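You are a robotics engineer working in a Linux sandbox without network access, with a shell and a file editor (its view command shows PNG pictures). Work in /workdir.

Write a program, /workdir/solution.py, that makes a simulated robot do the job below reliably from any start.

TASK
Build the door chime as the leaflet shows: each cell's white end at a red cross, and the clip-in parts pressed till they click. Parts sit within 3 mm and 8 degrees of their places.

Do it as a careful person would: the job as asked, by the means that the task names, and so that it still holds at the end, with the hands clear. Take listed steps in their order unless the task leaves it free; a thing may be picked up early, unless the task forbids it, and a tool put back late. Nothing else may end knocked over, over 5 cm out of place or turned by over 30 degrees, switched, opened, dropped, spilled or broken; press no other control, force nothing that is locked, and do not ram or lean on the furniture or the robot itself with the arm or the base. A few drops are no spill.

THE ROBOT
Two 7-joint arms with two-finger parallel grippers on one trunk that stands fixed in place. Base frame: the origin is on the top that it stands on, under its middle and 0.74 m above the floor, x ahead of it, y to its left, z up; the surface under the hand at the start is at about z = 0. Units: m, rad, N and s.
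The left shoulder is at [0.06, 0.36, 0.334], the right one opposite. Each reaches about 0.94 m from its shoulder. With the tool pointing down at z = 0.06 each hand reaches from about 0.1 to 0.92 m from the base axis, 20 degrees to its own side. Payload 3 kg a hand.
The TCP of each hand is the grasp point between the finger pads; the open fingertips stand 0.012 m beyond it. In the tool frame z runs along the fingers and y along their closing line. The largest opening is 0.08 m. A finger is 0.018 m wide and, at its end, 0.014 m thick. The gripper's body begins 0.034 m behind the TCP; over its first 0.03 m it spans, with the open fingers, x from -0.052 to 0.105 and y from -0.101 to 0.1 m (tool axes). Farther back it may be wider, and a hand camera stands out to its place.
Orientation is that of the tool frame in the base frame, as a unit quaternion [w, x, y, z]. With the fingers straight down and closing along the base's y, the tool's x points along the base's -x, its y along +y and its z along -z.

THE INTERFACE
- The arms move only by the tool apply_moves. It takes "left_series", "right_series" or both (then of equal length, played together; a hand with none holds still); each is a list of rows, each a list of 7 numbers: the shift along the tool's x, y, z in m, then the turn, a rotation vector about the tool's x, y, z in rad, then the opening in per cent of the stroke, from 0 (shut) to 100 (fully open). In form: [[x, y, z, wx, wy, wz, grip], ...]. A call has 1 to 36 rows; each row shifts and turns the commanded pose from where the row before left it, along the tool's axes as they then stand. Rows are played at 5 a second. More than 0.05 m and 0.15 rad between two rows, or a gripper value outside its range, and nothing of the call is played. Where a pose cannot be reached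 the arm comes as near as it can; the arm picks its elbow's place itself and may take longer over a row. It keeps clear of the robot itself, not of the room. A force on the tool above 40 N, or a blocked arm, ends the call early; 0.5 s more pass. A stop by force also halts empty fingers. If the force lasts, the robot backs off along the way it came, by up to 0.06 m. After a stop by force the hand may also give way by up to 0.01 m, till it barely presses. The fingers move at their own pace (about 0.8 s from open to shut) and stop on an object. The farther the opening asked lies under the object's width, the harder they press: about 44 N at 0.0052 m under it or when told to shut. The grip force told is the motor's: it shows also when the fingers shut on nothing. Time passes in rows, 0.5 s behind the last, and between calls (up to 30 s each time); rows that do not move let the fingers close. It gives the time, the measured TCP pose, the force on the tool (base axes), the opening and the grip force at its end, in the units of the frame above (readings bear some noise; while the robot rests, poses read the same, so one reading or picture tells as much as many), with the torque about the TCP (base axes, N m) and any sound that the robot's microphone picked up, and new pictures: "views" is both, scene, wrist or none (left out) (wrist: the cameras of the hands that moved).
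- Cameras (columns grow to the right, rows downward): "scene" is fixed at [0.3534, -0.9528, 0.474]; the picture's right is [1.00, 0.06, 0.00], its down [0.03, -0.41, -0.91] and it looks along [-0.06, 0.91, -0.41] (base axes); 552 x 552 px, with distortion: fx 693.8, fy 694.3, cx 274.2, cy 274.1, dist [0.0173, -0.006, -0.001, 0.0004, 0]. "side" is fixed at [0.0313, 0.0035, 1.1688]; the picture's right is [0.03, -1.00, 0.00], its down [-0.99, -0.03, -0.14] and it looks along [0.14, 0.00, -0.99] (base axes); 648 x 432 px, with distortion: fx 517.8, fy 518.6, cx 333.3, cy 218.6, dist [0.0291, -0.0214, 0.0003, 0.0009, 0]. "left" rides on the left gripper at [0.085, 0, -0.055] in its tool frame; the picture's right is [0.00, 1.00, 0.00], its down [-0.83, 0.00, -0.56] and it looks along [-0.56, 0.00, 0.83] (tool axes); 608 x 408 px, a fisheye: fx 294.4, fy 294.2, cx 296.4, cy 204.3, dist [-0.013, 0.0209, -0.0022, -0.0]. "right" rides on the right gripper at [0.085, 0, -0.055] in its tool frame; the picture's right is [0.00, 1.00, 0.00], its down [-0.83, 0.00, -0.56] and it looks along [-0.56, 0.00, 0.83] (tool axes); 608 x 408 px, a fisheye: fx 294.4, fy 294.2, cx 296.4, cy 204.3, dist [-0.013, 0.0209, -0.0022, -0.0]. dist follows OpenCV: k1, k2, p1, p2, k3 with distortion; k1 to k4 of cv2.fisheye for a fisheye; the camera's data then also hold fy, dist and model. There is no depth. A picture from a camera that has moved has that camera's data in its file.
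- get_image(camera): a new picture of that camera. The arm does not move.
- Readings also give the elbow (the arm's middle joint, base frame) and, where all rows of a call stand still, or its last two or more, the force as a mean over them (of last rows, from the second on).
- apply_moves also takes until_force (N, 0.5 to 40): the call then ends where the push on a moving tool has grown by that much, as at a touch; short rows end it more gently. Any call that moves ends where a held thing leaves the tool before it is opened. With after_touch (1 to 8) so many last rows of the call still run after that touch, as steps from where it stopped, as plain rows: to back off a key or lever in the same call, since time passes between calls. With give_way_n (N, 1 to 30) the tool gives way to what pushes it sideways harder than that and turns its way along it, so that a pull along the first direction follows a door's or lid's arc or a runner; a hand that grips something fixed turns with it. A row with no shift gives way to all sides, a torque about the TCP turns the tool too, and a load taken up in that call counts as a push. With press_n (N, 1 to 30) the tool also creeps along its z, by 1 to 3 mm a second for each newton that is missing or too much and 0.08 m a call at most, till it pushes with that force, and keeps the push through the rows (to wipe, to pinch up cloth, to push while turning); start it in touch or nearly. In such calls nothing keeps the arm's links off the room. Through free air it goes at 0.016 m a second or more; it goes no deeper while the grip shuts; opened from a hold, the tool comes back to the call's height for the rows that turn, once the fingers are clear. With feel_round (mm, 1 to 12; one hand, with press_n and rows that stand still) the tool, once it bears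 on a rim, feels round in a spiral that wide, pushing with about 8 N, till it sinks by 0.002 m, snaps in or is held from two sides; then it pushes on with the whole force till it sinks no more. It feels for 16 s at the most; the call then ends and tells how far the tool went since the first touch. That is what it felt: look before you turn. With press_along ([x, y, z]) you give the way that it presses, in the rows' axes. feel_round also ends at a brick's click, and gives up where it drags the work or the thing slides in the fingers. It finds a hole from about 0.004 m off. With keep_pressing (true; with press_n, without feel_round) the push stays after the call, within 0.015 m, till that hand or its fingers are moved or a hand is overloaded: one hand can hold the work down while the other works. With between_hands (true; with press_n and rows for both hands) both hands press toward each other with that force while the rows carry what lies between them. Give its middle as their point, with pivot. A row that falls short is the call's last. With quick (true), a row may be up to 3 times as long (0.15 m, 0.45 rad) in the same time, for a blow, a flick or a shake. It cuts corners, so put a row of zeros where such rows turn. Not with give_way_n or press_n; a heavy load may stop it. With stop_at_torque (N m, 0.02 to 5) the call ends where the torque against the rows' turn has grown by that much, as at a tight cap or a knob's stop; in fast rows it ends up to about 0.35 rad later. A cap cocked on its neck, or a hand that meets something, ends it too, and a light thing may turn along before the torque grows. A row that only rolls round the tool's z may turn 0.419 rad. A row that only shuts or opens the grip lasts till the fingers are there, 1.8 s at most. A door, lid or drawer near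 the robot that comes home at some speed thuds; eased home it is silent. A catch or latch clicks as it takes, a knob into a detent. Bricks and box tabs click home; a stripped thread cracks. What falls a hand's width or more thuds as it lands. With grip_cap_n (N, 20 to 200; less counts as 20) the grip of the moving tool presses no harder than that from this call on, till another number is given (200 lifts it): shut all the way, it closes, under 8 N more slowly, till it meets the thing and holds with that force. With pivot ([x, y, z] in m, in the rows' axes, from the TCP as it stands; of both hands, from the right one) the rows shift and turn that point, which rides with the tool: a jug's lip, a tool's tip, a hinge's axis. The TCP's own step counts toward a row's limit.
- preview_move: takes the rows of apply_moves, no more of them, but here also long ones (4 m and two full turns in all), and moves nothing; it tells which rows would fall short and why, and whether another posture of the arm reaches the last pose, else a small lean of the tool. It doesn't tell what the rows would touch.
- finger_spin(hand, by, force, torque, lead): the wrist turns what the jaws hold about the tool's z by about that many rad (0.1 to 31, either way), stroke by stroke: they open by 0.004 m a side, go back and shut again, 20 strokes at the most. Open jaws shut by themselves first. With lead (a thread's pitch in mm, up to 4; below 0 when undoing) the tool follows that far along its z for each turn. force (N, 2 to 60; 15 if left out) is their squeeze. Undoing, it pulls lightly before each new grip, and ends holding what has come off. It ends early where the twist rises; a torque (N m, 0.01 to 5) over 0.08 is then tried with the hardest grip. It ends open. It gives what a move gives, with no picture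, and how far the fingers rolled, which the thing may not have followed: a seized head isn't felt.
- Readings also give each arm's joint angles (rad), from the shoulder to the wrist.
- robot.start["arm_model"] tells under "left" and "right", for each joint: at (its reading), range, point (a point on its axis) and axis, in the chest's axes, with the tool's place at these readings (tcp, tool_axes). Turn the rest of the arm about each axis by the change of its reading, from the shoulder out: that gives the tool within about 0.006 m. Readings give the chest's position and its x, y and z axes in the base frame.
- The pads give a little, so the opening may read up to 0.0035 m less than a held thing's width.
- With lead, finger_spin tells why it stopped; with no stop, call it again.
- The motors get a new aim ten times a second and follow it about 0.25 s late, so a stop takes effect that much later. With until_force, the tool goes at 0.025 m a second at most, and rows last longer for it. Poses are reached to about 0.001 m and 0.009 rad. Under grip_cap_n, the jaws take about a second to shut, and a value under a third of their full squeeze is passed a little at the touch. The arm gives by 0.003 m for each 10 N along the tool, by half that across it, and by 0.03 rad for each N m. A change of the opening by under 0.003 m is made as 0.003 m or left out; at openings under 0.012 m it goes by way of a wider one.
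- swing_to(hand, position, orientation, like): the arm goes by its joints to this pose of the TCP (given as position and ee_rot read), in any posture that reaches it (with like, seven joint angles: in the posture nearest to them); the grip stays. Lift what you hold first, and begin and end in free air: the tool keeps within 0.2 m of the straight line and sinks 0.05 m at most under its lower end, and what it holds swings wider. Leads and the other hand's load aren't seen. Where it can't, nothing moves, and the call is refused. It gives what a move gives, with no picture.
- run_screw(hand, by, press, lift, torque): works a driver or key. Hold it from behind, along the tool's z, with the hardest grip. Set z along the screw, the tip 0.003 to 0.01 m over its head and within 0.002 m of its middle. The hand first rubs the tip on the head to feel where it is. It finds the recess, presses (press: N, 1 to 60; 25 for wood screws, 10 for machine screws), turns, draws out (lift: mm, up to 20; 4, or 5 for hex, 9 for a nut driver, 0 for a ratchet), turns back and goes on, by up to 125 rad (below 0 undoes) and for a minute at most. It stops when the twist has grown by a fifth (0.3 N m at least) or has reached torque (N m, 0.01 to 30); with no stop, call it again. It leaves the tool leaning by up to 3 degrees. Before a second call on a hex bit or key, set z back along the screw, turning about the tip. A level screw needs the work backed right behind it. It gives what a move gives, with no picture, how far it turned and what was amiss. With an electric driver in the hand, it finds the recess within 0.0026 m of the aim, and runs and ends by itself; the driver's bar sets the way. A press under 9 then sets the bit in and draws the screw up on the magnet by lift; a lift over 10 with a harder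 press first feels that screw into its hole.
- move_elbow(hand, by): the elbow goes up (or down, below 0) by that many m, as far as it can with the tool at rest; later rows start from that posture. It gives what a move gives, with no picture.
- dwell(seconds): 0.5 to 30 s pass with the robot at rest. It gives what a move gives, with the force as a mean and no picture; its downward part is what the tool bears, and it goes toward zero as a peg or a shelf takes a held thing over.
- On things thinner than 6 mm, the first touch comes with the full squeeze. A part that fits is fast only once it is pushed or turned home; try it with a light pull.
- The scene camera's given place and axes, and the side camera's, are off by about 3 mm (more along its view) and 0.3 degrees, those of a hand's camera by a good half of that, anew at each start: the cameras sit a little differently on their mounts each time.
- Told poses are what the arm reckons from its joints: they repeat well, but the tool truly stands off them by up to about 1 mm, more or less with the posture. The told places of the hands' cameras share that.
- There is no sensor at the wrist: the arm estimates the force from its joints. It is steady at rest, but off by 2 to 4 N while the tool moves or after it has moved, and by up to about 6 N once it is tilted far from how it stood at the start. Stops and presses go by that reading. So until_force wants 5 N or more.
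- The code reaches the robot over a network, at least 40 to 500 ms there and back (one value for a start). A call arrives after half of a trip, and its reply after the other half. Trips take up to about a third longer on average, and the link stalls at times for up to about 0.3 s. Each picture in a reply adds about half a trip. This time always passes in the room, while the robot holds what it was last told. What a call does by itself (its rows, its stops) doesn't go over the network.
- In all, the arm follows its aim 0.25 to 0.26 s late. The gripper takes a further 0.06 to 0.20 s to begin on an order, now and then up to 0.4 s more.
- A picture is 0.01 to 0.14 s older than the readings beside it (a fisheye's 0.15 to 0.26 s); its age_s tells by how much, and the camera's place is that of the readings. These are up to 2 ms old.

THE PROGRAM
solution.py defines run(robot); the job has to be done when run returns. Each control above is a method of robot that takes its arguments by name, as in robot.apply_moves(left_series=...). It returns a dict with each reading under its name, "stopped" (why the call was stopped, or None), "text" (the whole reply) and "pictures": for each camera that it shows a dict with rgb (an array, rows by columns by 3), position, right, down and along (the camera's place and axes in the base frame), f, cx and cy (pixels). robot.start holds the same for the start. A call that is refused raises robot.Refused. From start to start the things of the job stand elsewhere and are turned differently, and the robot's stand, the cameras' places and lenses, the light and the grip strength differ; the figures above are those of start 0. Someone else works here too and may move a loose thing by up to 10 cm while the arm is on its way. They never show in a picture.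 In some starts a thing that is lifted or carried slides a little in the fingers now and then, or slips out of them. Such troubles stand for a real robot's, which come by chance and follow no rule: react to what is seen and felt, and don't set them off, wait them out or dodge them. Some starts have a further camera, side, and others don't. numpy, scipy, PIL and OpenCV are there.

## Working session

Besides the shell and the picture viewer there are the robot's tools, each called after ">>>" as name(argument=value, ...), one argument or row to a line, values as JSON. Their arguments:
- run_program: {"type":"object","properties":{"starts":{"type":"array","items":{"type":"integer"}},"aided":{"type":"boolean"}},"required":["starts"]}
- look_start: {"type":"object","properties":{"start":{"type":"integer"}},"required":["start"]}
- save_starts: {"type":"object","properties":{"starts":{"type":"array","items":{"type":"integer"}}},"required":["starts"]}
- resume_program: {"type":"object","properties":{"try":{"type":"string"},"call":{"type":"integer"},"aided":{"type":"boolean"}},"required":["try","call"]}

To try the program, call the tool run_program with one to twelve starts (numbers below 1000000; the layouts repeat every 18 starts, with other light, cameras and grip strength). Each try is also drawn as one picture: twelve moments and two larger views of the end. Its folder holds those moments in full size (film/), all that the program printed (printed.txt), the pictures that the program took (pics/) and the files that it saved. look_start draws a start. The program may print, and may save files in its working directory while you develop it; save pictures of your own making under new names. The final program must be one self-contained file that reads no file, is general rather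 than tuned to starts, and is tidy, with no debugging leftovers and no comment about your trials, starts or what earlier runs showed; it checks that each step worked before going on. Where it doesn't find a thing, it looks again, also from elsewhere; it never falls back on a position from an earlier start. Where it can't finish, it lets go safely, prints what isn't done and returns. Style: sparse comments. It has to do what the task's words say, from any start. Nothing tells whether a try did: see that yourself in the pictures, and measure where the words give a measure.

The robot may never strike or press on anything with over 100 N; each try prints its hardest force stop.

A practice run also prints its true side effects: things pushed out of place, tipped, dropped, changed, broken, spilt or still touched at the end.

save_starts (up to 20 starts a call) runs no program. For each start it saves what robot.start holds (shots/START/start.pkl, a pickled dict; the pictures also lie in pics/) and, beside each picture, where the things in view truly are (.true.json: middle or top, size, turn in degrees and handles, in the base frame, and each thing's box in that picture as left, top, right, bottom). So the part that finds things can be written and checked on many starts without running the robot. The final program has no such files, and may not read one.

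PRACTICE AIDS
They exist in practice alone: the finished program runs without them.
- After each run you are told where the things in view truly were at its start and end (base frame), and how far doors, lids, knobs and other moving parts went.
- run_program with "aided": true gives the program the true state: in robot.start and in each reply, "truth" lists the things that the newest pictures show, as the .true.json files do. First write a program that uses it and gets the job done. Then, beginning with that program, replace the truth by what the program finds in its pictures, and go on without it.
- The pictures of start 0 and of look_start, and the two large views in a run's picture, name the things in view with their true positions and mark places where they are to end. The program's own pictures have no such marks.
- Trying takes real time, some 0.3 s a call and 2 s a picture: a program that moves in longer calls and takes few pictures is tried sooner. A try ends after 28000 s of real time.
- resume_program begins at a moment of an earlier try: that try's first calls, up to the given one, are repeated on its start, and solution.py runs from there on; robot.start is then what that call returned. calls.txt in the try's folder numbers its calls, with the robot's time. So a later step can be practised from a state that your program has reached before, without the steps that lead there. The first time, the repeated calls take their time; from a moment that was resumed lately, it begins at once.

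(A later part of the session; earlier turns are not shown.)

```bash
cd /workdir; cat fake.py; cat exp/sub.py; cat mksub.py; cat fk.sh
```

```text
"""Offline stand-in for the robot: python fake.py START [faults] ; logs in /tmp/fk/START*/log.txt"""
import os,sys,pickle,time,glob
os.environ['OMP_NUM_THREADS']='1'
import numpy as np, cv2
cv2.setNumThreads(1)
from truth import things
W='/workdir'
def load():
    code=''.join(open(f).read() for f in sorted(glob.glob(W+'/src/*.py')))+open(W+'/exp/log.py').read()
    open('S.py','w').write(code); sys.path.insert(0,os.getcwd()); sys.dont_write_bytecode=True
    import S; return S
def world(S,s):
    T=things(s)
    KN={'bar mount':S.MOUNT,'striker coil':S.COIL,'terminal block':S.TERMINAL,'chime cell':S.CELL,'cell strap':S.STRAP,'short resonator':S.SHORT_RESONATOR,'long resonator':S.LONG_RESONATOR,'long tone bar':S.LONG_BAR,'short tone bar':S.SHORT_BAR}
    OFF={S.MOUNT:180,S.COIL:0,S.TERMINAL:0,S.SHORT_RESONATOR:270,S.LONG_RESONATOR:270}
    bar=[t for t in T if t['name']=='long tone bar'][0]['centre']
    pl=[t for t in T if 'back plate' in t['name']] or [dict(centre=[bar[0]-.105,bar[1]-.285,0],yaw=-90)]
    plate=S.frame(np.r_[pl[0]['centre'][:2],S.PLATE_TOP],S.yawed(pl[0]['yaw']*S.DEG))
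    t=[t for t in T if 'leaflet' in t['name']][0]; R=S.yawed(t['yaw']*S.DEG); leaflet=S.frame(np.r_[t['centre'][:2],0]-R@[0,.0965,0],R)
    parts=[]
    for t in T:
        if t['name'] in KN:
            k=KN[t['name']]; c=np.array(t['centre']); floor=S.TRAY_FLOOR if k is S.CELL else S.RACK_FLOOR if k in S.BARS else 0
            yaw=(t['yaw']+(90 if k is S.CELL else 0))*S.DEG
            if k in OFF:
                q=k.resting(k.rests[0],0,c); yaw=(t['yaw']+OFF[k])*S.DEG-np.arctan2(q[1,2],q[0,2])
            p=S.Part(k,k.resting(k.rests[0],yaw,c,floor)); p.state='loose'; parts.append(p)
    return plate,leaflet,parts
class Fake:
    class Refused(Exception): pass
    def __init__(r,S,s,faults,seed):
        r.S=S; r.rng=np.random.default_rng(seed); r.faults=faults
        r.start=pickle.load(open(f'{W}/shots/{s}/start.pkl','rb')); r.st={k:v for k,v in r.start.items() if k not in('pictures','truth')}
        r.c={k:S.Chain(k,r.start['arm_model'][k]) for k in ('left','right')}
        r.q={k:r.c[k].angles(r.start[k+'_joint angles']) for k in r.c}
        r.w={k:.08 for k in r.c}; r.held={k:None for k in r.c}
        r.mount={k:S.nudged(S.CAMERA,r.rng.normal(0,[.0015]*3+[.0025]*3)) for k in r.c}
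        r.plate,r.leaflet,r.parts=world(S,s)
        missing=S.KIT-__import__('collections').Counter(p.kind for p in r.parts)
        r.fixed=[]
        for p in r.parts:
            base=p.pose@S.frame()
            if p.kind is S.CELL: r.fixed.append((S.Shape([S.block((-43,43),(-18,18),(-4,0),'wood')]+[S.block((-43,43),(14*k,18*k),(0,6),'wood') for k in(1,-1)]),base))
            if p.kind in S.BARS: r.fixed.append((S.Shape([S.block((x-8,x+8),(-25,25),(-6,0),'wood') for x in(50,-50)]+[S.block((x-8,x+8),(2*k,8*k),(0,7),'wood') for x in(50,-50) for k in(1,-1)]),base))
        r.fixed.append((S.Shape([S.block((-35,35),(-17,17),(0,60),'yellow')]),S.frame(r.plate[:3,3]*[1,1,0]+[.375,-.58,0])))
        r.fixed.append((S.Shape([S.Prism([(0,0),(193,0),(145,265)],0,S.about(210),'white')]),r.leaflet))
        for k in missing.elements():
            p=S.Part(k,k.resting(k.rests[0],r.rng.uniform(0,6),r.free_spot(r.plate[:3,3],.5))); p.state='loose'; r.parts.append(p)
        r.snap={k:r.rng.uniform(8,28) for k in S.KIT}
        P=r.start['pictures']['right']; r.cam={k:P[k] for k in('f','fy','cx','cy','dist')}
        v=r.mkview('right'); v.tool=np.eye(4); v.mount=np.eye(4)
        r.local=v.rays(np.stack(np.meshgrid(np.arange(608.),np.arange(408.)),-1)).astype(np.float32)
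        r.cpu=time.process_time(); r.said=set(); r.rows=0
    def free_spot(r,near,radius,without=None):
        S=r.S; boxes=S.TRUNK+S.leaflet_boxes(r.leaflet)+S.bulk_box(S.PLATE,r.plate)
        for sh,po in r.fixed+[(p.kind.shape,p.pose) for p in r.parts if p is not without]: boxes=boxes+S.bulk_box(sh,po)
        for _ in range(300):
            c=np.r_[near[:2]+r.rng.uniform(-radius,radius,2),.01]
            if np.linalg.norm(c[:2]-near[:2])<radius and c[0]>.09 and boxes.distances(c[None]).min()>(without.kind.shape.radius+.01 if without else .06): return c
    def log(r,*a): r.S.note('      FAKE',*a)
    def tool(r,k): return r.c[k].links(r.q[k])[7]
    def mkview(r,k):
        S=r.S; v=S.View.__new__(S.View); v.focal=np.array([r.cam['f'],r.cam['fy']]); v.centre=np.array([r.cam['cx'],r.cam['cy']]); v.dist=np.array(r.cam['dist'],float)
        v.tool=r.tool(k); v.mount=r.mount[k]; return v
    def picture(r,k):
        S=r.S; v=r.mkview(k); P=v.pose; o=P[:3,3]; rays=r.local@P[:3,:3].T.astype(np.float32)
        depth=o[2]/np.maximum(-rays[...,2],1e-6); hit=o+rays*depth[...,None]
        im=S.SHADES[S.WOOD,0]*(1+.05*np.sin(hit[...,1:2]*200))
        off=(hit[...,0]>r.plate[0,3]+.47)|(np.abs(hit[...,1]-r.plate[1,3])>.71)|(hit[...,0]<-.2); im[off]=(150,150,140); depth=depth+.007
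        hb=S.hand_boxes(r.w[k]); hand=S.Shape([S.block(*[(1e3*(c-h*.98),1e3*(c+h*.98)) for c,h in zip(C,H)],'black') for C,H in zip(hb.centres[4:],hb.halves[4:])]+[S.block((-25,25),(-100,100),(-60,-34),'white')])
        for sh,po in [(S.PLATE,r.plate),(hand,v.tool)]+r.fixed+[(p.kind.shape,p.pose) for p in r.parts]:
            oo=S.apply(S.inverse(po),o)
            for pr in sh.prisms:
                e=pr.edges; pts=S.apply(po,(e[:,:1]+(e[:,1:]-e[:,:1])*np.linspace(0,1,7)[:,None]).reshape(-1,3))
                if ((pts-o)@P[:3,2]).max()<0: continue
                px=v.project(pts); lo=np.maximum(px.min(0)-4,0).astype(int); hi=np.minimum(px.max(0)+5,(608,408)).astype(int)
                if (hi<=lo).any(): continue
                sl=np.s_[lo[1]:hi[1],lo[0]:hi[0]]
                N=pr.planes[:,:3]@po[:3,:3].T; slope=rays[sl]@N.T.astype(np.float32)+1e-9; reach=(pr.planes[:,3]-pr.planes[:,:3]@oo).astype(np.float32)/slope
                ent=np.where(slope<0,reach,-np.inf); enter=ent.max(-1); leave=np.where(slope>0,reach,np.inf).min(-1)
                m=(enter<leave)&(enter>0)&(enter<depth[sl]); f=ent.argmax(-1)[m]
                col=S.shaded(np.full(len(N),S.PAINTS.index(pr.paint)),N[:,2])*(1+.12*N[:,:1]+.06*N[:,1:2])
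                if po is r.leaflet: col[:]=(190,185,175)
                depth[sl][m]=enter[m]; im[sl][m]=col[f]
        im=cv2.GaussianBlur(im.astype(np.float32),(0,0),.7)+r.rng.normal(0,2,im.shape)
        T=S.shifted(v.tool@S.CAMERA,[.001,0,.001])
        return dict(r.cam,rgb=im.clip(0,255).astype(np.uint8),position=T[:3,3],right=T[:3,0],down=T[:3,1],along=T[:3,2])
    def begin(r):
        r.st['clock']+=min(time.process_time()-r.cpu,30); r.st['stopped']=None; r.st['heard']=None; r.st['pictures']={}
    def rep(r,k):
        T=r.tool(k); r.st[k+'_position']=T[:3,3]; r.st[k+'_ee_rot']=np.roll(r.S.Rotation.from_matrix(T[:3,:3]).as_quat(),1); r.st[k+'_joint angles']=r.c[k].readings(r.q[k]); r.st[k+'_width']=r.w[k]
        r.cpu=time.process_time(); return dict(r.st)
    def seat_near(r,p,pose,side=.0018):
        S=r.S
        for kind,seat in S.STEPS:
            if kind is p.kind:
                for tw in kind.twins:
                    goal=r.plate@seat@tw; d=pose[:3,3]-goal[:3,3]
                    turn=S.turn_between(kind,pose,goal) if kind is S.CELL else S.gap(pose,goal)[1]
                    if np.abs(d@goal[:3,:2]).max()<side and -.02<d[2]<.014 and turn<.2: return goal,d[2]
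        return None,None
    def obstacles(r,without=()):
        S=r.S; L=[('plate',S.PLATE,r.plate)]+[('fixed',*f) for f in r.fixed[:-1]]+[(p.kind.name,p.kind.shape,p.pose) for p in r.parts if p not in without]
        return [(n,S.Boxes.around(sh.bounds,po),sh,po) for n,sh,po in L]+[('leaflet',S.leaflet_boxes(r.leaflet),None,None)]
    def touching(r,k,T,obst):
        S=r.S; p=r.held[k]; boxes=S.hand_boxes(round(r.w[k],4)).carried(T[None])
        if p:
            goal,h=r.seat_near(p,T@p.in_hand)
            if goal is None: boxes=boxes+S.Boxes.around(p.kind.shape.bounds,T@p.in_hand,-.0004)
        if boxes.lowest().min()<-.0002: return 'table'
        for n,b,sh,po in obst:
            if sh is not None and np.linalg.norm(S.apply(po,sh.middle)-T[:3,3])>sh.radius+.17: continue
            if boxes.gaps(b).min()<-.0004: return n
    def grip(r,k,aim):
        S=r.S; T=r.tool(k); p=r.held[k]
        if p:
            if aim>r.w[k]+.002: r.release(k); r.w[k]=aim
            return
        if aim<r.w[k]-1e-4:
            for p in r.parts:
                L=S.inverse(T)@p.pose; c=S.apply(L,p.kind.centre); ax=max(S.AXES,key=lambda a:(L[:3,:3]@a)[1]); width=2*p.kind.body@np.abs(ax)
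                if np.linalg.norm(c)>.1 or aim>width or abs(c[1])>r.w[k]/2 or width>r.w[k]+.001: continue
                sq=S.Rotation.align_vectors([S.EY],[L[:3,:3]@ax])[0].as_matrix()@L[:3,:3]; L=S.frame(c*[1,0,1]-sq@p.kind.centre,sq)
                inside=np.all(np.abs(S.apply(S.inverse(L),S.PAD)-p.kind.centre)<p.kind.body,1).mean()
                if inside>.08:
                    r.held[k]=p; p.in_hand=L; p.state='held'; r.w[k]=width-r.rng.uniform(.0005,.002); r.log('grasp',p.kind.name,'pad %.2f'%inside); return
        r.w[k]=aim
    def release(r,k,dropped=False):
        S=r.S; p,r.held[k]=r.held[k],None; goal,h=r.seat_near(p,p.pose,.004 if p.kind in S.BARS else .0018)
        if p.state=='seated': p.pose=goal; return
        if goal is not None and not dropped:
            clip=p.kind.clips; p.pose=S.shifted(goal,.0025*clip*S.EZ); p.state='perched' if clip else 'seated'; r.log('released in seat',p.kind.name,p.state); return
        low=S.Boxes.around(p.kind.shape.bounds,p.pose).lowest().min(); up=S.up_axis(p.pose); c=p.centre
        along=S.EX if abs(up[0])<.5 else S.EY; a=p.pose[:3,:3]@along; yaw=np.arctan2(a[1],a[0])
        if low>.012:
            r.log('FALL',p.kind.name,low); up=p.kind.rests[r.rng.integers(len(p.kind.rests))]; yaw+=r.rng.normal(0,.7)
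            for rad in (.05,.1,.2,.3):
                spot=r.free_spot(c,rad,p)
                if spot is not None: c=spot; break
            r.st['heard']='thud'
        p.pose=p.kind.resting(up,yaw,c); p.state='loose'
    def mishaps(r,k,dt):
        S=r.S; p=r.held[k]; T=r.tool(k)
        if p and p.state=='held' and T[2,3]>.07:
            if 's' in r.faults and r.rng.random()<dt/25:
                step=np.r_[0,0,-r.rng.uniform(.001,.004),0,0,0]; step[:3]=T[:3,:3].T@step[:3]; step[1]=0; step[4]=r.rng.normal(0,.05); p.in_hand=S.nudged(p.in_hand,step); r.log('SLIDE',p.kind.name,step)
            if 'd' in r.faults and p.kind not in S.BARS and r.rng.random()<dt/70:
                r.release(k,True); r.w[k]=0.0; r.st['stopped']='the held thing left the tool'; return True
        if not p and 'm' in r.faults and r.rng.random()<dt/25:
            near=[p for p in r.parts if p.state=='loose' and p.kind not in S.BARS+(S.CELL,) and .03<np.linalg.norm(p.centre-T[:3,3])<.12]
            if near:
                p=near[0]; c=r.free_spot(p.centre,.1,p)
                if c is not None: r.log('MOVED',p.kind.name,c-p.centre); p.pose=S.nudged(p.pose,np.r_[(c-p.centre)[:2],0,0,0,r.rng.normal(0,.3)])
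    def apply_moves(r,views='none',until_force=None,quick=False,**kw):
        S=r.S; r.begin(); k='left' if 'left_series' in kw else 'right'; rows=np.array(kw.pop(k+'_series')); assert not kw,kw
        f=3 if quick else 1
        if not 0<len(rows)<=36 or np.linalg.norm(rows[:,:3],axis=1).max()>.05*f or np.linalg.norm(rows[:,3:6],axis=1).max()>.15*f: raise r.Refused('row too long')
        T=r.tool(k); r.st['clock']+=.8
        for row in rows:
            dt=max(.2,np.linalg.norm(row[:3])/.025 if until_force else 0)
            if abs(row[6]*.0008-r.w[k])>.003 and not(r.held[k] and row[6]==0):
                if not row[:6].any(): dt+=.6
                r.grip(k,row[6]*.0008)
            r.st['clock']+=dt
            goal=T@S.frame(row[:3],S.rot(row[3:6])); obst=r.obstacles([r.held[k]])
            for P in S.line(T,goal,.0005 if until_force else .01,.1):
                p=r.held[k]; down=P[2,3]<r.tool(k)[2,3]-1e-6
                if p and until_force and down:
                    seat,h=r.seat_near(p,P@p.in_hand)
                    if seat is not None and p.kind.clips and h<.0025 and p.state=='held':
                        if until_force>r.snap[p.kind]: p.state='seated'; r.st['heard']='snap'; r.log('snap',p.kind.name,S.step_between(seat,P@p.in_hand))
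                        else: r.st['stopped']='force'; break
                    if seat is not None and h<0: r.st['stopped']='force'; break
                hit=r.touching(k,P,obst) if until_force or P[2,3]<.25 else None
                if hit and until_force and down:
                    top=[p for p in r.parts if p.kind.name==hit and p.state=='perched' and np.linalg.norm((p.centre-P[:3,3])[:2])<.02]
                    if top and until_force>r.snap[top[0].kind]:
                        top[0].state='seated'; top[0].pose=S.shifted(top[0].pose,-.0025*S.EZ); r.st['heard']='snap'; obst=r.obstacles(); r.log('pressed',hit)
                    else: r.st['stopped']='force'; r.log('touch',hit); break
                elif hit and (hit,round(r.st['clock']/10)) not in r.said: r.said.add((hit,round(r.st['clock']/10))); r.log('COLLISION',hit,P[:3,3])
                q=r.c[k].follow(r.q[k][None],P)[0]
                if r.c[k].slack(q)<0: r.log('JOINT LIMIT'); q=np.clip(q,r.c[k].low,r.c[k].high)
                r.q[k]=q
                if p and p.state=='held': p.pose=r.tool(k)@p.in_hand
            T=goal
            if r.st['stopped'] or (row[:6].any() and r.mishaps(k,dt)): break
        if views!='none': r.st['pictures']={k:r.picture(k)}; r.st['clock']+=.2
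        return r.rep(k)
    def get_image(r,camera):
        r.begin(); r.st['clock']+=.4; r.st['pictures']={camera:r.picture(camera)}; return r.rep(camera)
    def swing_to(r,hand,like,**kw):
        r.begin(); k=hand; q=r.c[k].angles(like); dt=.9+1.35*np.abs(q-r.q[k]).max(); r.st['clock']+=dt+.3; obst=r.obstacles([r.held[k]])
        for a in np.linspace(r.q[k],q,12):
            r.q[k]=a; T=r.tool(k); hit=r.touching(k,T,obst)
            if hit: r.log('COLLISION in swing',hit,T[:3,3])
            if r.held[k]: r.held[k].pose=T@r.held[k].in_hand
        r.mishaps(k,dt); return r.rep(k)
if __name__=='__main__':
    s=int(sys.argv[1]); faults=sys.argv[2] if len(sys.argv)>2 else '-'; seed=int(sys.argv[3]) if len(sys.argv)>3 else 0
    d=f'/tmp/fk/{s}{faults}{seed}'; os.makedirs(d,exist_ok=True); T=things(s); things=lambda s:T
    os.chdir(d); S=load(); r=Fake(S,s,faults,seed*100+s); t=time.time()
    S.run(r)
    log=open('log.txt').read()
    print('RESULT',s,faults,seed,'seated',sum(p.state=='seated' for p in r.parts),'clock %.0f real %.0f'%(r.st['clock'],time.time()-t),{w:log.count(w) for w in('COLLISION','JOINT LIMIT','FALL','MOVED','SLIDE','[v') if w in log})


def run(robot):
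    here = os.getcwd(); key = round(robot.start['left_position'][0], 4)
    PICKS = {KEYS}
    chosen = PICKS[min(PICKS, key=lambda k: abs(k - key))]
    builder = Builder(robot)
    try:
        builder.survey()
        note('mounts', *[step_between(CAMERA, arm.mount) for arm in builder.arms], builder.plate[:3, 3], len(builder.clutter), [k.name for k in builder.missing()])
        for i in chosen:
            try:
                builder.install(*STEPS[i])
            except Trouble as trouble:
                print('gave up', i, trouble)
                builder.free_hands()
        note('end')
        for lean in (0, 1):
            builder.look(builder.plate[:3, 3], ((0.2, 0),) if lean else ((0.22, 25),))
    except Trouble as trouble:
        print('stopped', trouble)
    builder.withdraw()
import sys,pickle,json,subprocess
picks=eval(sys.argv[1]); keys={round(float(pickle.load(open(f'shots/{s}/start.pkl','rb'))['left_position'][0]),4):v for s,v in picks.items()}
open('/tmp/sub.py','w').write(open('exp/sub.py').read().replace('{KEYS}',repr(keys)))
subprocess.run(['./build.sh','exp/log.py','/tmp/sub.py']); print(keys)
#!/bin/bash
# fk.sh OUT "args1" "args2" ... : runs the stand-in, two at a time
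out=$1; shift; cd /workdir; printf '%s\n' "$@" | xargs -P ${J:-2} -I{} sh -c 'python -u fake.py {} 2>&1 | sed "s/^/[{}] /"' > $out
```

```bash
cd /workdir; export OMP_NUM_THREADS=1; cat > nw.py <<'E'
from dev import *
import glob,pickle,sys,time
st=pickle.load(open('shots/0/start.pkl','rb'))
def loadn(f):
    d=pickle.load(open(f,'rb')); ch=Chain(d['side'],st['arm_model'][d['side']])
    r=Room.__new__(Room); r.chain=ch; r.detail=Boxes(**d['room']['detail']); r.bulk=Boxes(**d['room']['bulk']); r.other=d['room']['other']
    return d,ch,r,[Boxes(**b) for b in d['boxes']]
if __name__=='__main__':
  for f in sorted(glob.glob('runs/017_*/noway*.pkl')+glob.glob('/tmp/fk/*/noway*.pkl')):
    d,ch,r,(hand,load)=loadn(f)
    a=d['angles']; print(f[-26:],d['side'],'pos',(d['pose'][:3,3]*1e3).round(),'q',a.round(2),'slack %.2f'%ch.slack(a),'armgap %.1f'%(1e3*r.arm_gaps(a[None],hand)[0]),'toolgap %.1f'%(1e3*r.tool_gaps(d['pose'][None],load)[0]),'goals',len(d['goals']))
    if len(d['goals']):
        g=np.array(d['goals'][:4]); T=ch.links(g)[:,7]
        print('      goal pos',(T[0,:3,3]*1e3).round(),'q',g[0].round(2),'armgap',(1e3*r.arm_gaps(g,hand)).round(1),'toolgap',(1e3*r.tool_gaps(T,load)).round(1))
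E
python nw.py; python - <<'E'
import pickle,numpy as np
st=pickle.load(open('/workdir/shots/0/start.pkl','rb')); print(np.array(st['arm_model']['right']['range']))
E
```

```text
/tmp/fk/12-0/noway0559.pkl left pos [272. 202.  87.] q [-1.31  0.26  0.81 -2.63  2.61  3.52 -1.58] slack 0.20 armgap 97.3 toolgap 40.0 goals 2
      goal pos [269. 197.  62.] q [-2.78  1.13  0.98 -2.8   2.77  3.08 -1.58] armgap [20.6 11.9] toolgap [26.3 40. ]
/tmp/fk/12-0/noway0875.pkl left pos [ 395. -127.   78.] q [-0.33  0.65 -0.64 -2.03  0.63  2.47  1.77] slack 1.01 armgap 111.1 toolgap 21.0 goals 0
/tmp/fk/12-0/noway0889.pkl left pos [257. 289.  85.] q [-1.55  0.3   1.48 -2.9   2.17  3.51  0.87] slack 0.14 armgap 17.2 toolgap 40.0 goals 0
/tmp/fk/12-0/noway0903.pkl left pos [255. 285. 210.] q [-1.33 -0.97  0.94 -2.92  0.69  1.61 -0.3 ] slack 0.12 armgap 19.0 toolgap 40.0 goals 0
/tmp/fk/15-0/noway0415.pkl left pos [267. 318.  87.] q [-1.42  0.31  1.5  -2.9   2.17  3.52 -1.93] slack 0.14 armgap 17.1 toolgap 34.8 goals 0
/tmp/fk/16-0/noway0627.pkl left pos [319. 687. 460.] q [ 0.9  -0.45  0.   -2.2   0.    1.75  0.  ] slack 0.84 armgap 179.8 toolgap 40.0 goals 2
      goal pos [161. 140.  62.] q [-2.08  0.5   0.14 -2.77 -2.    3.63  2.99] armgap [1.4 5.1] toolgap [25.8 30. ]
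/tmp/fk/17-0/noway0784.pkl right pos [110. 140.  65.] q [ 0.34  0.79  1.05 -2.28 -1.12  2.39 -3.55] slack 0.10 armgap 6.4 toolgap 8.2 goals 3
      goal pos [102. 144.  61.] q [-0.36 -1.19  1.98 -2.08  0.68  2.12  1.74] armgap [2.3 2.3 2.3] toolgap [11.9 11.9 11.9]
/tmp/fk/17-0/noway0826.pkl left pos [106. 140. 210.] q [-0.66 -0.71 -0.64 -2.91 -0.51  1.8   0.02] slack 0.12 armgap 47.3 toolgap 25.7 goals 3
      goal pos [102. 144.  61.] q [-0.09 -0.66 -1.91 -2.88  2.67  3.14  2.05] armgap [3.8 3.4 2.8] toolgap [11.9 11.9 11.9]
/tmp/fk/2-0/noway0918.pkl right pos [ 319. -687.  460.] q [-0.9  -0.45  0.   -2.2   0.    1.75  0.  ] slack 0.84 armgap 179.2 toolgap 40.0 goals 4
      goal pos [ 111. -123.   61.] q [ 0.23 -0.84  2.27 -2.9   2.52  3.03 -0.53] armgap [1.9 0.4 7.3 7.4] toolgap [1.7 1.7 1.7 1.7]
/tmp/fk/6-0/noway0114.pkl right pos [ 221. -200.   89.] q [-0.08  0.19  1.03 -2.75  2.61  3.47  0.95] slack 0.24 armgap 54.5 toolgap 40.0 goals 0
/tmp/fk/6-0/noway0693.pkl left pos [342. 310.  87.] q [-1.33 -1.25  1.69 -2.93  1.61  1.9   0.47] slack 0.11 armgap 39.9 toolgap 39.9 goals 0
/tmp/fk/6-0/noway0838.pkl left pos [434.  79.  85.] q [-1.27  0.32  0.56 -2.49 -0.42  2.72  2.8 ] slack 0.55 armgap 97.9 toolgap 40.0 goals 0
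/017_start36/noway0224.pkl right pos [244.  98.  80.] q [ 0.78  0.35  0.37 -2.4  -0.31  2.72 -1.74] slack 0.63 armgap 59.4 toolgap 29.7 goals 1
      goal pos [ 263. -420.  214.] q [ 1.55  1.51 -1.95 -2.85  0.95  1.16 -0.6 ] armgap [2.1] toolgap [40.]
/017_start36/noway0501.pkl right pos [ 231. -236.   83.] q [-0.54  0.29  1.44 -2.9   2.18  3.49 -1.9 ] slack 0.14 armgap 19.6 toolgap 34.8 goals 0
/017_start36/noway0847.pkl right pos [122. 232. 124.] q [ 0.56  0.6   0.83 -2.19 -0.33  2.76 -0.83] slack 0.85 armgap -21.8 toolgap 40.0 goals 5
      goal pos [  5. 208. 269.] q [ 0.01 -0.78  1.75 -2.16 -0.27  2.34 -1.4 ] armgap [15.7 15.7 15.7 15.7] toolgap [40. 40. 40. 40.]
/017_start36/noway0875.pkl left pos [320. 687. 461.] q [ 0.88 -0.45  0.02 -2.2   0.    1.75 -0.01] slack 0.84 armgap 181.0 toolgap 40.0 goals 9
      goal pos [110. 240.  72.] q [-1.38  0.31  0.47 -2.8   2.74  3.59  0.3 ] armgap [27.9 22.2 22.2 24.2] toolgap [14.2 14.2 14.2 14.2]
/017_start36/noway1023.pkl left pos [320. 687. 460.] q [ 0.88 -0.45  0.02 -2.2   0.    1.75 -0.01] slack 0.84 armgap 181.2 toolgap 40.0 goals 1
      goal pos [175. 236.  58.] q [-0.36  0.44 -0.57 -2.67 -2.71  3.64  2.63] armgap [26.] toolgap [18.1]
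/017_start37/noway0480.pkl left pos [170. 779.  76.] q [ 0.06  0.58  1.1  -2.52 -1.04  2.54 -0.05] slack 0.51 armgap 98.3 toolgap 40.0 goals 0
/017_start37/noway1030.pkl right pos [ 319. -686.  460.] q [-0.88 -0.45 -0.01 -2.2  -0.    1.75  0.  ] slack 0.83 armgap 179.0 toolgap 40.0 goals 1
      goal pos [294. 323.  98.] q [-2.71 -1.47 -1.74 -1.37 -1.44  1.72  0.22] armgap [2.] toolgap [40.]
/017_start38/noway0803.pkl right pos [167. 240. 122.] q [ 0.57  0.68  0.78 -1.96 -0.04  2.4   1.42] slack 0.66 armgap 5.4 toolgap 33.7 goals 2
      goal pos [170. 248.  90.] q [ 0.41  1.12  1.04 -1.68 -0.41  2.04  1.3 ] armgap [0.2 0.2] toolgap [13.6 13.6]
/017_start38/noway0839.pkl right pos [107. 141.  66.] q [ 0.32  0.73  0.93 -2.4  -0.76  2.82 -0.8 ] slack 0.64 armgap 21.5 toolgap 7.5 goals 3
      goal pos [105. 142.  75.] q [-0.3  -1.29  1.9  -2.08  0.79  2.04  1.65] armgap [0.9 0.9 0.9] toolgap [13. 13. 13.]
/017_start38/noway0875.pkl left pos [320. 686. 459.] q [ 0.88 -0.45  0.02 -2.2   0.    1.75 -0.01] slack 0.83 armgap 181.2 toolgap 40.0 goals 2
      goal pos [105. 142.  61.] q [-0.07 -0.65 -1.92 -2.88  2.68  3.14  2.05] armgap [5.3 4.9] toolgap [13. 13.]
/017_start38/noway1132.pkl left pos [320. 686. 459.] q [ 0.88 -0.45  0.02 -2.2   0.    1.75 -0.01] slack 0.83 armgap 181.2 toolgap 40.0 goals 4
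      goal pos [181. 140. 131.] q [ 0.42 -0.3  -2.29 -2.86 -2.21  3.59  0.34] armgap [13.2  3.8  0.4  0.4] toolgap [40. 40. 40. 40.]
/017_start38/noway1133.pkl left pos [188. 130. 137.] q [ 0.31 -0.23 -2.1  -2.86 -2.19  3.56  0.39] slack 0.15 armgap 1.7 toolgap 40.0 goals 5
      goal pos [190. 140.  99.] q [-0.33  0.2  -0.82 -2.65 -2.75  3.53  1.64] armgap [26.8 25.9 26.3 83.1] toolgap [40.  40.  27.7 40. ]
/017_start38/noway1153.pkl left pos [188. 130. 137.] q [ 0.31 -0.23 -2.1  -2.86 -2.19  3.56  0.39] slack 0.15 armgap 1.7 toolgap 40.0 goals 1
      goal pos [319. 687. 460.] q [ 0.9  -0.45  0.   -2.2   0.    1.75  0.  ] armgap [179.8] toolgap [40.]
/017_start38/noway1177.pkl left pos [188. 130. 137.] q [ 0.31 -0.23 -2.1  -2.86 -2.19  3.56  0.39] slack 0.15 armgap 1.7 toolgap 40.0 goals 5
      goal pos [ 120. -122.  175.] q [-0.68  0.1  -0.76 -2.44  0.11  2.51  3.16] armgap [17.9 24.8 13.7 12.2] toolgap [40. 40. 40. 40.]
/017_start38/noway1200.pkl left pos [188. 130. 138.] q [ 0.31 -0.22 -2.09 -2.86 -2.19  3.57  0.39] slack 0.15 armgap 1.5 toolgap 40.0 goals 5
      goal pos [ 120. -122.  175.] q [-0.68  0.1  -0.76 -2.44  0.11  2.51  3.16] armgap [17.9 24.8 13.7 12.2] toolgap [40. 40. 40. 40.]
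/017_start38/noway1221.pkl left pos [188. 130. 138.] q [ 0.31 -0.22 -2.09 -2.86 -2.19  3.57  0.39] slack 0.15 armgap 1.5 toolgap 40.0 goals 5
      goal pos [ 120. -122.  175.] q [-0.68  0.1  -0.76 -2.44  0.11  2.51  3.16] armgap [17.9 24.8 13.7 12.2] toolgap [40. 40. 40. 40.]
/017_start38/noway1365.pkl left pos [319. 687. 459.] q [ 0.88 -0.45  0.01 -2.2   0.01  1.75 -0.  ] slack 0.83 armgap 180.5 toolgap 40.0 goals 4
      goal pos [181. 140. 131.] q [ 0.42 -0.3  -2.29 -2.86 -2.21  3.59  0.34] armgap [13.2  3.8  0.4  0.4] toolgap [40. 40. 40. 40.]
/017_start39/noway0151.pkl right pos [ 470. -501.   74.] q [-2.05 -0.9   1.88 -2.49  1.32  2.27 -1.19] slack 0.55 armgap 131.8 toolgap 40.0 goals 7
      goal pos [347.  99. 171.] q [ 0.99  0.21  0.02 -2.25 -0.01  2.46 -2.12] armgap [109.5 124.7 133.5 133.5] toolgap [40. 40. 40. 40.]
/017_start39/noway0246.pkl left pos [422.  24. 217.] q [-1.02  0.2   0.4  -2.11  2.72  3.59  0.58] slack 0.13 armgap 139.4 toolgap 40.0 goals 4
      goal pos [ 300. -287.  179.] q [-1.    0.61 -0.26 -1.62  0.18  2.2   2.7 ] armgap [5.3 5.3 5.3 5.3] toolgap [40. 40. 40. 40.]
/017_start39/noway1210.pkl left pos [320. 687. 460.] q [ 0.87 -0.45  0.03 -2.2   0.01  1.75 -0.01] slack 0.84 armgap 182.0 toolgap 40.0 goals 9
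      goal pos [129. 259.  73.] q [-1.04  0.28  0.37 -2.83  2.76  3.56  0.23] armgap [16.3 15.8 16.3 18. ] toolgap [11.6 11.6 11.6 11.6]
/017_start39/noway1243.pkl right pos [134. 258. 125.] q [ 0.2   1.17  1.19 -2.02 -0.74  2.53 -0.83] slack 0.56 armgap 1.7 toolgap 28.4 goals 2
      goal pos [ 30. 213. 269.] q [ 0.07 -1.17  1.64 -2.26  0.38  2.54 -1.96] armgap [9.4 9.4] toolgap [40. 40.]
/017_start39/noway1275.pkl left pos [319. 686. 461.] q [ 0.87 -0.45  0.02 -2.2   0.    1.75 -0.01] slack 0.84 armgap 181.3 toolgap 40.0 goals 9
      goal pos [128. 259.  73.] q [-0.23  0.36 -0.78 -2.82 -2.74  3.58 -0.64] armgap [22.1 18.1 26.8 18.1] toolgap [13.2 13.2 13.2 13.2]
/017_start39/noway1340.pkl left pos [319. 687. 460.] q [ 0.88 -0.45  0.02 -2.2   0.    1.75 -0.  ] slack 0.84 armgap 181.0 toolgap 40.0 goals 9
      goal pos [128. 258.  77.] q [-1.45  0.33  0.6  -2.79  2.79  3.62 -0.02] armgap [20.6 21.2 20.6 21.2] toolgap [12.6 12.6 12.6 12.6]
/017_start39/noway1386.pkl left pos [319. 687. 460.] q [ 0.87 -0.45  0.02 -2.2   0.01  1.75 -0.01] slack 0.84 armgap 181.6 toolgap 40.0 goals 9
      goal pos [127. 258.  73.] q [-0.69  0.08 -0.19 -2.96 -0.08  2.13 -0.03] armgap [28.5 28.5 28.5 28.5] toolgap [20.1 20.1 20.1 20.1]
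/017_start39/noway1433.pkl right pos [233. 265. 180.] q [ 0.48  0.97  0.83 -1.45  0.21  1.77  1.09] slack 0.76 armgap 17.8 toolgap 40.0 goals 10
      goal pos [123. 261.  92.] q [ 0.54  0.81  0.86 -2.14  0.06  2.95 -1.58] armgap [8.1 8.1 8.1 8.1] toolgap [11.9 11.9 11.9 11.9]
/017_start39/noway1468.pkl left pos [319. 688. 460.] q [ 0.88 -0.45  0.02 -2.2   0.01  1.75 -0.01] slack 0.84 armgap 181.9 toolgap 40.0 goals 11
      goal pos [125. 260.  73.] q [-0.48  0.33 -0.65 -2.82 -2.76  3.58 -0.48] armgap [21.1 17.2 21.1 16.8] toolgap [7.7 7.7 7.7 7.7]
[[-2.86234  2.86234]
 [-1.72788  1.72788]
 [-2.86234  2.86234]
 [ 0.10472  3.03687]
 [-2.86234  2.86234]
 [-0.57596  3.12414]
 [-3.64774  2.07694]]
```

```bash
cd /workdir; ./lg.sh runs/017_start39/log.txt | awk '$1>1130' | head -90
```

```text
1136.1 put [0.1 -0.1 0.7 mm | -0.2 -0.2 0.1 deg]   [v130] l
1138.0 move bar mount left (450.2 539.8 11.5 mm) (0 0 1) -> (394.0 -28.9 7.0 mm) (0 0 1) True
1141.6 locate [-0.3 0.1 0.0 mm | 0.0 0.0 0.4 deg] 0.922   [v131] l
1144.8 at part [0.2 0.5 -0.5 mm | 0.1 0.1 0.4 deg]
1146.4 width -0.0012   [v132] l
1146.4 hold [-0.9 0.3 -0.0 mm | 0.0 0.0 0.0 deg] 0.923
1154.0 hold [-0.1 -0.0 -0.0 mm | 0.0 0.0 0.0 deg] 1   [v133] l
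1154.0 plate [-0.0 0.7 0.2 mm | 0.0 -0.0 -0.1 deg] 0.673
1159.0    touch r17 F [0.4, -2.1, 1.7] z 32.3 w 15.6
1159.0 push 15 [-0.2 -0.5 4.3 mm | 0.2 0.0 0.0 deg] False
1161.6    touch r9 F [-0.3, -2.4, 1.8] z 31.7 w 15.6
1161.6 push 26 [-0.4 0.5 3.7 mm | 0.1 -0.2 -0.1 deg] False
1164.4    touch r10 F [1.9, -1.6, 1.7] z 31.7 w 15.6
1164.4 push 37 [-0.6 -0.7 3.7 mm | 0.0 -0.1 -0.1 deg] False
1167.5 plate [0.8 -0.0 0.4 mm | 0.0 -0.0 -0.0 deg] 0.707   [v134] l
1172.2    touch r15 heard: snap | F [1.0, -1.5, -0.4] z 43.1 w 0.0
1172.2 push 15 [0.3 0.3 0.8 mm | 0.3 0.1 -0.1 deg] True
1190.9 inspect bar mount <bar mount (1 0 0) 1 0.219 0.0829 False>   [v135] r
1190.9 move bar mount left (126.5 260.4 8.0 mm) (1 0 0) -> (460.0 534.2 8.0 mm) (1 0 0) False
1210.9     ! swing_clear raised no way for the left arm
1210.9     noway goals 9 [-1.06, 0.14, 0.44, -2.79, 2.72, 3.53, 0.04] (179.2 213.9 90.5 mm)
1210.9     ! travel raised no way for the left arm
1210.9 PRINT no way for the left arm; trying again
1230.5 move bar mount right (126.5 260.4 8.0 mm) (1 0 0) -> (120.0 134.2 8.0 mm) (1 0 0) False   [v136] r
1241.1     ! travel raised no way for the right arm   [v140] r
1241.1 PRINT no way for the right arm; trying again
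1243.7     ! swing_clear raised no way for the right arm
1243.7     noway goals 2 [0.2, 1.17, 1.19, -2.02, -0.74, 2.53, -0.83] (134.3 258.1 125.1 mm)
1243.7     ! travel raised no way for the right arm
1243.7     ! look raised no way for the right arm
1243.7 move bar mount left (126.5 260.4 8.0 mm) (1 0 0) -> (460.0 534.2 8.0 mm) (1 0 0) False
1275.5     ! swing_clear raised no way for the left arm
1275.5     noway goals 9 [0.0, 0.27, -0.93, -2.8, -2.76, 3.57, -0.5] (161.3 243.7 85.0 mm)
1275.5     ! travel raised no way for the left arm
1275.5 PRINT no way for the left arm; trying again
1295.7 move bar mount right (126.5 260.4 8.0 mm) (1 0 0) -> (120.0 134.2 8.0 mm) (1 0 0) False   [v141] r
1306.9     ! travel raised no way for the right arm   [v145] r
1306.9 PRINT no way for the right arm; trying again
1318.9 move bar mount left (126.5 260.4 8.0 mm) (1 0 0) -> (460.0 534.2 8.0 mm) (1 0 0) False   [v146] r
1340.9     ! swing_clear raised no way for the left arm
1340.9     noway goals 9 [-1.48, 0.19, 0.7, -2.76, 2.74, 3.58, -0.17] (164.6 206.4 91.7 mm)
1340.9     ! travel raised no way for the left arm
1340.9 PRINT no way for the left arm; trying again
1359.1 move bar mount left (126.5 260.4 8.0 mm) (1 0 0) -> (460.0 534.2 8.0 mm) (1 0 0) False   [v147] r
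1386.3     ! swing_clear raised no way for the left arm
1386.3     noway goals 9 [-0.63, -0.08, -0.23, -2.92, -0.09, 1.94, -0.01] (143.9 246.9 114.9 mm)
1386.3     ! travel raised no way for the left arm
1386.3 PRINT no way for the left arm; trying again
1400.6 move bar mount right (126.5 260.4 8.0 mm) (1 0 0) -> (120.0 134.2 8.0 mm) (1 0 0) False   [v148] r
1410.7     ! travel raised no way for the right arm   [v152] r
1410.7 PRINT no way for the right arm; trying again
1421.0 move bar mount right (126.5 260.4 8.0 mm) (1 0 0) -> (120.0 134.2 8.0 mm) (1 0 0) False   [v153] r
1433.4     ! swing_clear raised no way for the right arm
1433.4     noway goals 10 [0.33, 0.97, 1.02, -2.06, -0.57, 2.75, -0.87] (143.4 264.1 110.8 mm)
1433.4     ! travel raised no way for the right arm
1433.4 PRINT no way for the right arm; trying again
1445.4 move bar mount left (126.5 260.4 8.0 mm) (1 0 0) -> (120.0 134.2 8.0 mm) (1 0 0) False   [v154] r
1468.2     ! swing_clear raised no way for the left arm
1468.2     noway goals 11 [-0.27, 0.27, -0.8, -2.82, -2.68, 3.56, -0.45] (155.9 243.2 77.9 mm)
1468.2     ! travel raised no way for the left arm
1468.2 PRINT no way for the left arm; trying again
1468.2 PRINT Stopped, as no way for the left arm. Not fitted: bar mount, long tone bar, short tone bar.
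```

```bash
cd /workdir; ls runs/017_start39 | grep -v '^v' | head -20; head -5 runs/017_start39/calls.txt | cut -c1-400; grep -n -i "refus" runs/017_start39/calls.txt | head -5 | cut -c1-600; awk '{print $3,$4}' runs/017_start39/calls.txt | cut -c1-20 | sort | uniq -c | sort -rn | head
```

```text
calls.txt
film
film.png
log.txt
noway0151.pkl
noway0246.pkl
noway1210.pkl
noway1243.pkl
noway1275.pkl
noway1340.pkl
noway1386.pkl
noway1433.pkl
noway1468.pkl
pics
printed.txt
solution.py
1 1.9 s apply_moves
2 4.3 s apply_moves
3 6.2 s swing_to
4 8.7 s swing_to
5 10.7 s apply_moves
    377 s apply_moves
    212 s swing_to
```

```bash
cd /workdir; ls exp runs; grep -l -i "preview" exp/* runs/*/solution.py | head; grep -h -i -E "refus|would fall|posture|short" runs/*/printed.txt | cut -c1-420 | sort | uniq -c | sort -rn | head -30
```

```text
exp:
common.py
e1.py
e2.py
e3.py
e4.py
e5.py
e6.py
e7.py
log.py
sub.py
t3.py

runs:
002_start10
003_start3
005_start3
006_start3
007_start3
008_start3
009_start3
010_start3
011_start0
011_start1
011_start10
011_start13
011_start15
011_start16
011_start2
011_start4
011_start5
011_start6
011_start7
011_start9
012_start0
012_start1
012_start2
012_start4
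013_start0
014_start0
015_start1
015_start4
016_start1
017_start36
017_start37
017_start38
017_start39
runs/005_start3/solution.py
      2 the short resonator is not where it was; trying again
      2 the short resonator has slid in the fingers; trying again
      1 {'stopped': None, 'text': 'right hand would fall short: row 3 (row 3: joint 1, 3, 4 at its end (1 is at the shoulder); short by 0.13 m and 0.0 rad; no clear posture reaches the last pose from here)', 'right hand would fall short': 'row 3 (row 3: joint 1, 3, 4 at its end (1 is at the shoulder); short by 0.13 m and 0.0 rad; no clear posture reaches the last pose from here)', 'pictures': {}}
      1 the short tone bar is not where it was; trying again
      1 the fingers met something on their way to the short resonator; trying again
      1 the fingers did not get the short tone bar; trying again
      1 ['Refused', 'start']
      1 Stopped, as the long resonator is not where it was. Not fitted: long tone bar, short tone bar.
      1 Stopped, as the fingers did not get the long tone bar. Not fitted: long tone bar, short tone bar.
      1 Stopped, as no way for the left arm. Not fitted: bar mount, long tone bar, short tone bar.
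      1    touch p [344.6  99.3  34.6] F [-1.  -0.6 -0.6] w 21.8 {'stopped': "stopped in row 7 (right hand): the force on the tool changed by as much as was asked; the commanded pose now lies on the row's line, as far along as the tool got", 'clock': 126.3, 'stopped in row 7 (right hand)': "the force on the tool changed by as much as was asked; the commanded pose now lies on the row's line, as far along as the tool got", 'tr
      1    picked p [ 459.8 -518.7   75.3] F [ 0.4 -0.2 -0.2] w 21.8 {'stopped': None, 'clock': 106.9, 'truth': [{'name': 'long tone bar', 'centre': [0.45, 0.305, 0.019], 'size': [0.2, 0.003, 0.026], 'yaw': -90.0, 'tilt': 0, 'foot_top_z': [0.006, 0.032]}, {'name': 'short tone bar', 'centre': [0.5, 0.305, 0.019], 'size': [0.17, 0.003, 0.026], 'yaw': -90.0, 'tilt': 0, 'foot_top_z': [0.006, 0.032]}, {'name': 'chime cell', 'cent
      1    picked p [ 377.6 -437.1   75.6] F [-1.1  1.6  0.6] w 51.4 {'stopped': None, 'clock': 79.4, 'truth': [{'name': 'long tone bar', 'centre': [0.45, 0.305, 0.019], 'size': [0.2, 0.003, 0.026], 'yaw': -90.0, 'tilt': 0, 'foot_top_z': [0.006, 0.032]}, {'name': 'short tone bar', 'centre': [0.5, 0.305, 0.019], 'size': [0.17, 0.003, 0.026], 'yaw': -90.0, 'tilt': 0, 'foot_top_z': [0.006, 0.032]}, {'name': 'chime cell', 'centr
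      1    hover p [345.2  99.   45.4] F [-0.5  0.4  0.1] w 21.8 {'stopped': None, 'clock': 124.2, 'truth': [{'name': 'long tone bar', 'centre': [0.45, 0.305, 0.019], 'size': [0.2, 0.003, 0.026], 'yaw': -90.0, 'tilt': 0, 'foot_top_z': [0.006, 0.032]}, {'name': 'short tone bar', 'centre': [0.5, 0.305, 0.019], 'size': [0.17, 0.003, 0.026], 'yaw': -90.0, 'tilt': 0, 'foot_top_z': [0.006, 0.032]}, {'name': 'chime cell', 'centre':
      1    eased p [344.6  99.4  31.8] F [-0.7 -1.3  5.8] w 21.7 {'stopped': None, 'clock': 137.3, 'truth': [{'name': 'long tone bar', 'centre': [0.45, 0.305, 0.019], 'size': [0.2, 0.003, 0.026], 'yaw': -90.0, 'tilt': 0, 'foot_top_z': [0.006, 0.032]}, {'name': 'short tone bar', 'centre': [0.5, 0.305, 0.019], 'size': [0.17, 0.003, 0.026], 'yaw': -90.0, 'tilt': 0, 'foot_top_z': [0.006, 0.032]}, {'name': 'chime cell', 'centre':
      1    dz 2.4 p [344.4  99.4  33.5] F [-0.5  0.4  0.4] w 21.8 {'stopped': None, 'clock': 127.5, 'truth': [{'name': 'long tone bar', 'centre': [0.45, 0.305, 0.019], 'size': [0.2, 0.003, 0.026], 'yaw': -90.0, 'tilt': 0, 'foot_top_z': [0.006, 0.032]}, {'name': 'short tone bar', 'centre': [0.5, 0.305, 0.019], 'size': [0.17, 0.003, 0.026], 'yaw': -90.0, 'tilt': 0, 'foot_top_z': [0.006, 0.032]}, {'name': 'chime cell', 'centre'
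      1    dz 1.9 p [344.5  99.5  33. ] F [0.  1.  1.7] w 21.8 {'stopped': None, 'clock': 128.8, 'truth': [{'name': 'long tone bar', 'centre': [0.45, 0.305, 0.019], 'size': [0.2, 0.003, 0.026], 'yaw': -90.0, 'tilt': 0, 'foot_top_z': [0.006, 0.032]}, {'name': 'short tone bar', 'centre': [0.5, 0.305, 0.019], 'size': [0.17, 0.003, 0.026], 'yaw': -90.0, 'tilt': 0, 'foot_top_z': [0.006, 0.032]}, {'name': 'chime cell', 'centre': [
      1    dz 1.6 p [344.8  99.8  32.7] F [-1.4 -1.4  8.1] w 21.8 {'stopped': None, 'clock': 131.2, 'truth': [{'name': 'long tone bar', 'centre': [0.45, 0.305, 0.019], 'size': [0.2, 0.003, 0.026], 'yaw': -90.0, 'tilt': 0, 'foot_top_z': [0.006, 0.032]}, {'name': 'short tone bar', 'centre': [0.5, 0.305, 0.019], 'size': [0.17, 0.003, 0.026], 'yaw': -90.0, 'tilt': 0, 'foot_top_z': [0.006, 0.032]}, {'name': 'chime cell', 'centre'
      1    dz 1.6 p [344.8  99.7  32.7] F [-0.6  0.3  5.4] w 21.8 {'stopped': None, 'clock': 130.0, 'truth': [{'name': 'long tone bar', 'centre': [0.45, 0.305, 0.019], 'size': [0.2, 0.003, 0.026], 'yaw': -90.0, 'tilt': 0, 'foot_top_z': [0.006, 0.032]}, {'name': 'short tone bar', 'centre': [0.5, 0.305, 0.019], 'size': [0.17, 0.003, 0.026], 'yaw': -90.0, 'tilt': 0, 'foot_top_z': [0.006, 0.032]}, {'name': 'chime cell', 'centre'
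      1    dz 1.5 p [344.8  99.8  32.6] F [-2.8 -3.4 13.1] w 21.8 {'stopped': None, 'clock': 132.4, 'truth': [{'name': 'long tone bar', 'centre': [0.45, 0.305, 0.019], 'size': [0.2, 0.003, 0.026], 'yaw': -90.0, 'tilt': 0, 'foot_top_z': [0.006, 0.032]}, {'name': 'short tone bar', 'centre': [0.5, 0.305, 0.019], 'size': [0.17, 0.003, 0.026], 'yaw': -90.0, 'tilt': 0, 'foot_top_z': [0.006, 0.032]}, {'name': 'chime cell', 'centre'
      1    dz 0.7 p [344.5  99.4  31.8] F [-3.6 -6.  18. ] w 21.8 {'stopped': None, 'clock': 134.9, 'truth': [{'name': 'long tone bar', 'centre': [0.45, 0.305, 0.019], 'size': [0.2, 0.003, 0.026], 'yaw': -90.0, 'tilt': 0, 'foot_top_z': [0.006, 0.032]}, {'name': 'short tone bar', 'centre': [0.5, 0.305, 0.019], 'size': [0.17, 0.003, 0.026], 'yaw': -90.0, 'tilt': 0, 'foot_top_z': [0.006, 0.032]}, {'name': 'chime cell', 'centre'
      1    dz 0.7 p [344.5  99.4  31.8] F [-2.5 -4.2 13.2] w 21.8 {'stopped': None, 'clock': 133.7, 'heard': 'snap', 'truth': [{'name': 'long tone bar', 'centre': [0.45, 0.305, 0.019], 'size': [0.2, 0.003, 0.026], 'yaw': -90.0, 'tilt': 0, 'foot_top_z': [0.006, 0.032]}, {'name': 'short tone bar', 'centre': [0.5, 0.305, 0.019], 'size': [0.17, 0.003, 0.026], 'yaw': -90.0, 'tilt': 0, 'foot_top_z': [0.006, 0.032]}, {'name': 'chim
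      1    dz 0.6 p [344.6  99.5  31.7] F [-4.2 -7.  20.6] w 21.8 {'stopped': None, 'clock': 136.1, 'truth': [{'name': 'long tone bar', 'centre': [0.45, 0.305, 0.019], 'size': [0.2, 0.003, 0.026], 'yaw': -90.0, 'tilt': 0, 'foot_top_z': [0.006, 0.032]}, {'name': 'short tone bar', 'centre': [0.5, 0.305, 0.019], 'size': [0.17, 0.003, 0.026], 'yaw': -90.0, 'tilt': 0, 'foot_top_z': [0.006, 0.032]}, {'name': 'chime cell', 'centre'
```

```bash
cd /workdir; export OMP_NUM_THREADS=1; cat truth.py; python - <<'E'
import numpy as np
from truth import things
allp=[]
for s in range(18):
    T=things(s); pl=[t for t in T if 'back plate' in t['name']]
    out=[]
    for t in T:
        c=np.array(t['centre'][:2]); d=min(np.linalg.norm(c-(0.06,y)) for y in(.36,-.36))
        allp.append(c)
        if (d<.24 or c[0]<.16) : out.append('%s(%.0f,%.0f|%.0f)'%(t['name'].replace(' ','')[:9],*(c*1e3),d*1e3))
    print(s,pl and np.round(pl[0]['centre'][:2],3),len(T),' '.join(out))
E
```

```text
import json,glob
def things(s):
    out={}
    for f in glob.glob(f'shots/{s}/pics/*.true.json'):
        for t in json.load(open(f))['things']:
            out[(t['name'],tuple(t['centre']))]=t
    return sorted(out.values(),key=lambda t:t['name'])
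if __name__=='__main__':
    from collections import defaultdict
    D=defaultdict(list)
    for s in range(18):
        for t in things(s): D[t['name']].append((s,t))
    for n,l in D.items():
        print(n,set(tuple(t['size']) for s,t in l),set((t['tilt'],tuple(t['foot_top_z'])) for s,t in l), len(l))
        print('   ',' '.join(f"{s}:({t['centre'][0]:.2f},{t['centre'][1]:.2f},{t['yaw']:.0f})" for s,t in l))
0 [] 15 barmount(207,310|155) barmount(232,410|179) cellstrap(235,-233|216) shortreso(113,238|133) strikerco(249,-404|194) terminalb(148,-245|145)
1 [0.345 0.22 ] 16 terminalb(210,-228|200)
2 [] 15 barmount(119,-118|249) shortreso(146,243|145)
3 [0.345 0.02 ] 16 barmount(127,261|120) barmount(253,226|235)
4 [0.345 0.02 ] 16 barmount(221,345|162) strikerco(215,-370|155)
5 [0.345 0.22 ] 16 longreson(154,536|200) strikerco(146,124|251)
6 [] 15 longreson(229,361|169) strikerco(217,-202|223) strikerco(277,-361|217)
7 [ 0.345 -0.08 ] 16 longreson(172,204|192)
8 [ 0.295 -0.13 ] 16 cellstrap(231,-457|197) strikerco(132,-469|131)
9 [ 0.345 -0.03 ] 16 longreson(219,296|171)
10 [ 0.245 -0.03 ] 16 barmount(93,65|297) barmount(128,194|179) shortreso(220,286|176) strikerco(237,-412|184)
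11 [ 0.345 -0.13 ] 16 cellstrap(217,-528|230) strikerco(218,-423|170)
12 [ 0.345 -0.08 ] 16 barmount(251,289|204)
13 [ 0.345 -0.08 ] 16 shortreso(243,269|204)
14 [0.345 0.02 ] 16 barmount(248,317|193) terminalb(153,-91|285)
15 [0.345 0.02 ] 16 longreson(271,317|215)
16 [] 15 barmount(162,202|188) barmount(145,251|138) cellstrap(270,-254|235) longreson(279,289|230) strikerco(99,-159|205)
17 [ 0.345 -0.03 ] 16 barmount(217,203|222) cellstrap(207,-296|160)
```

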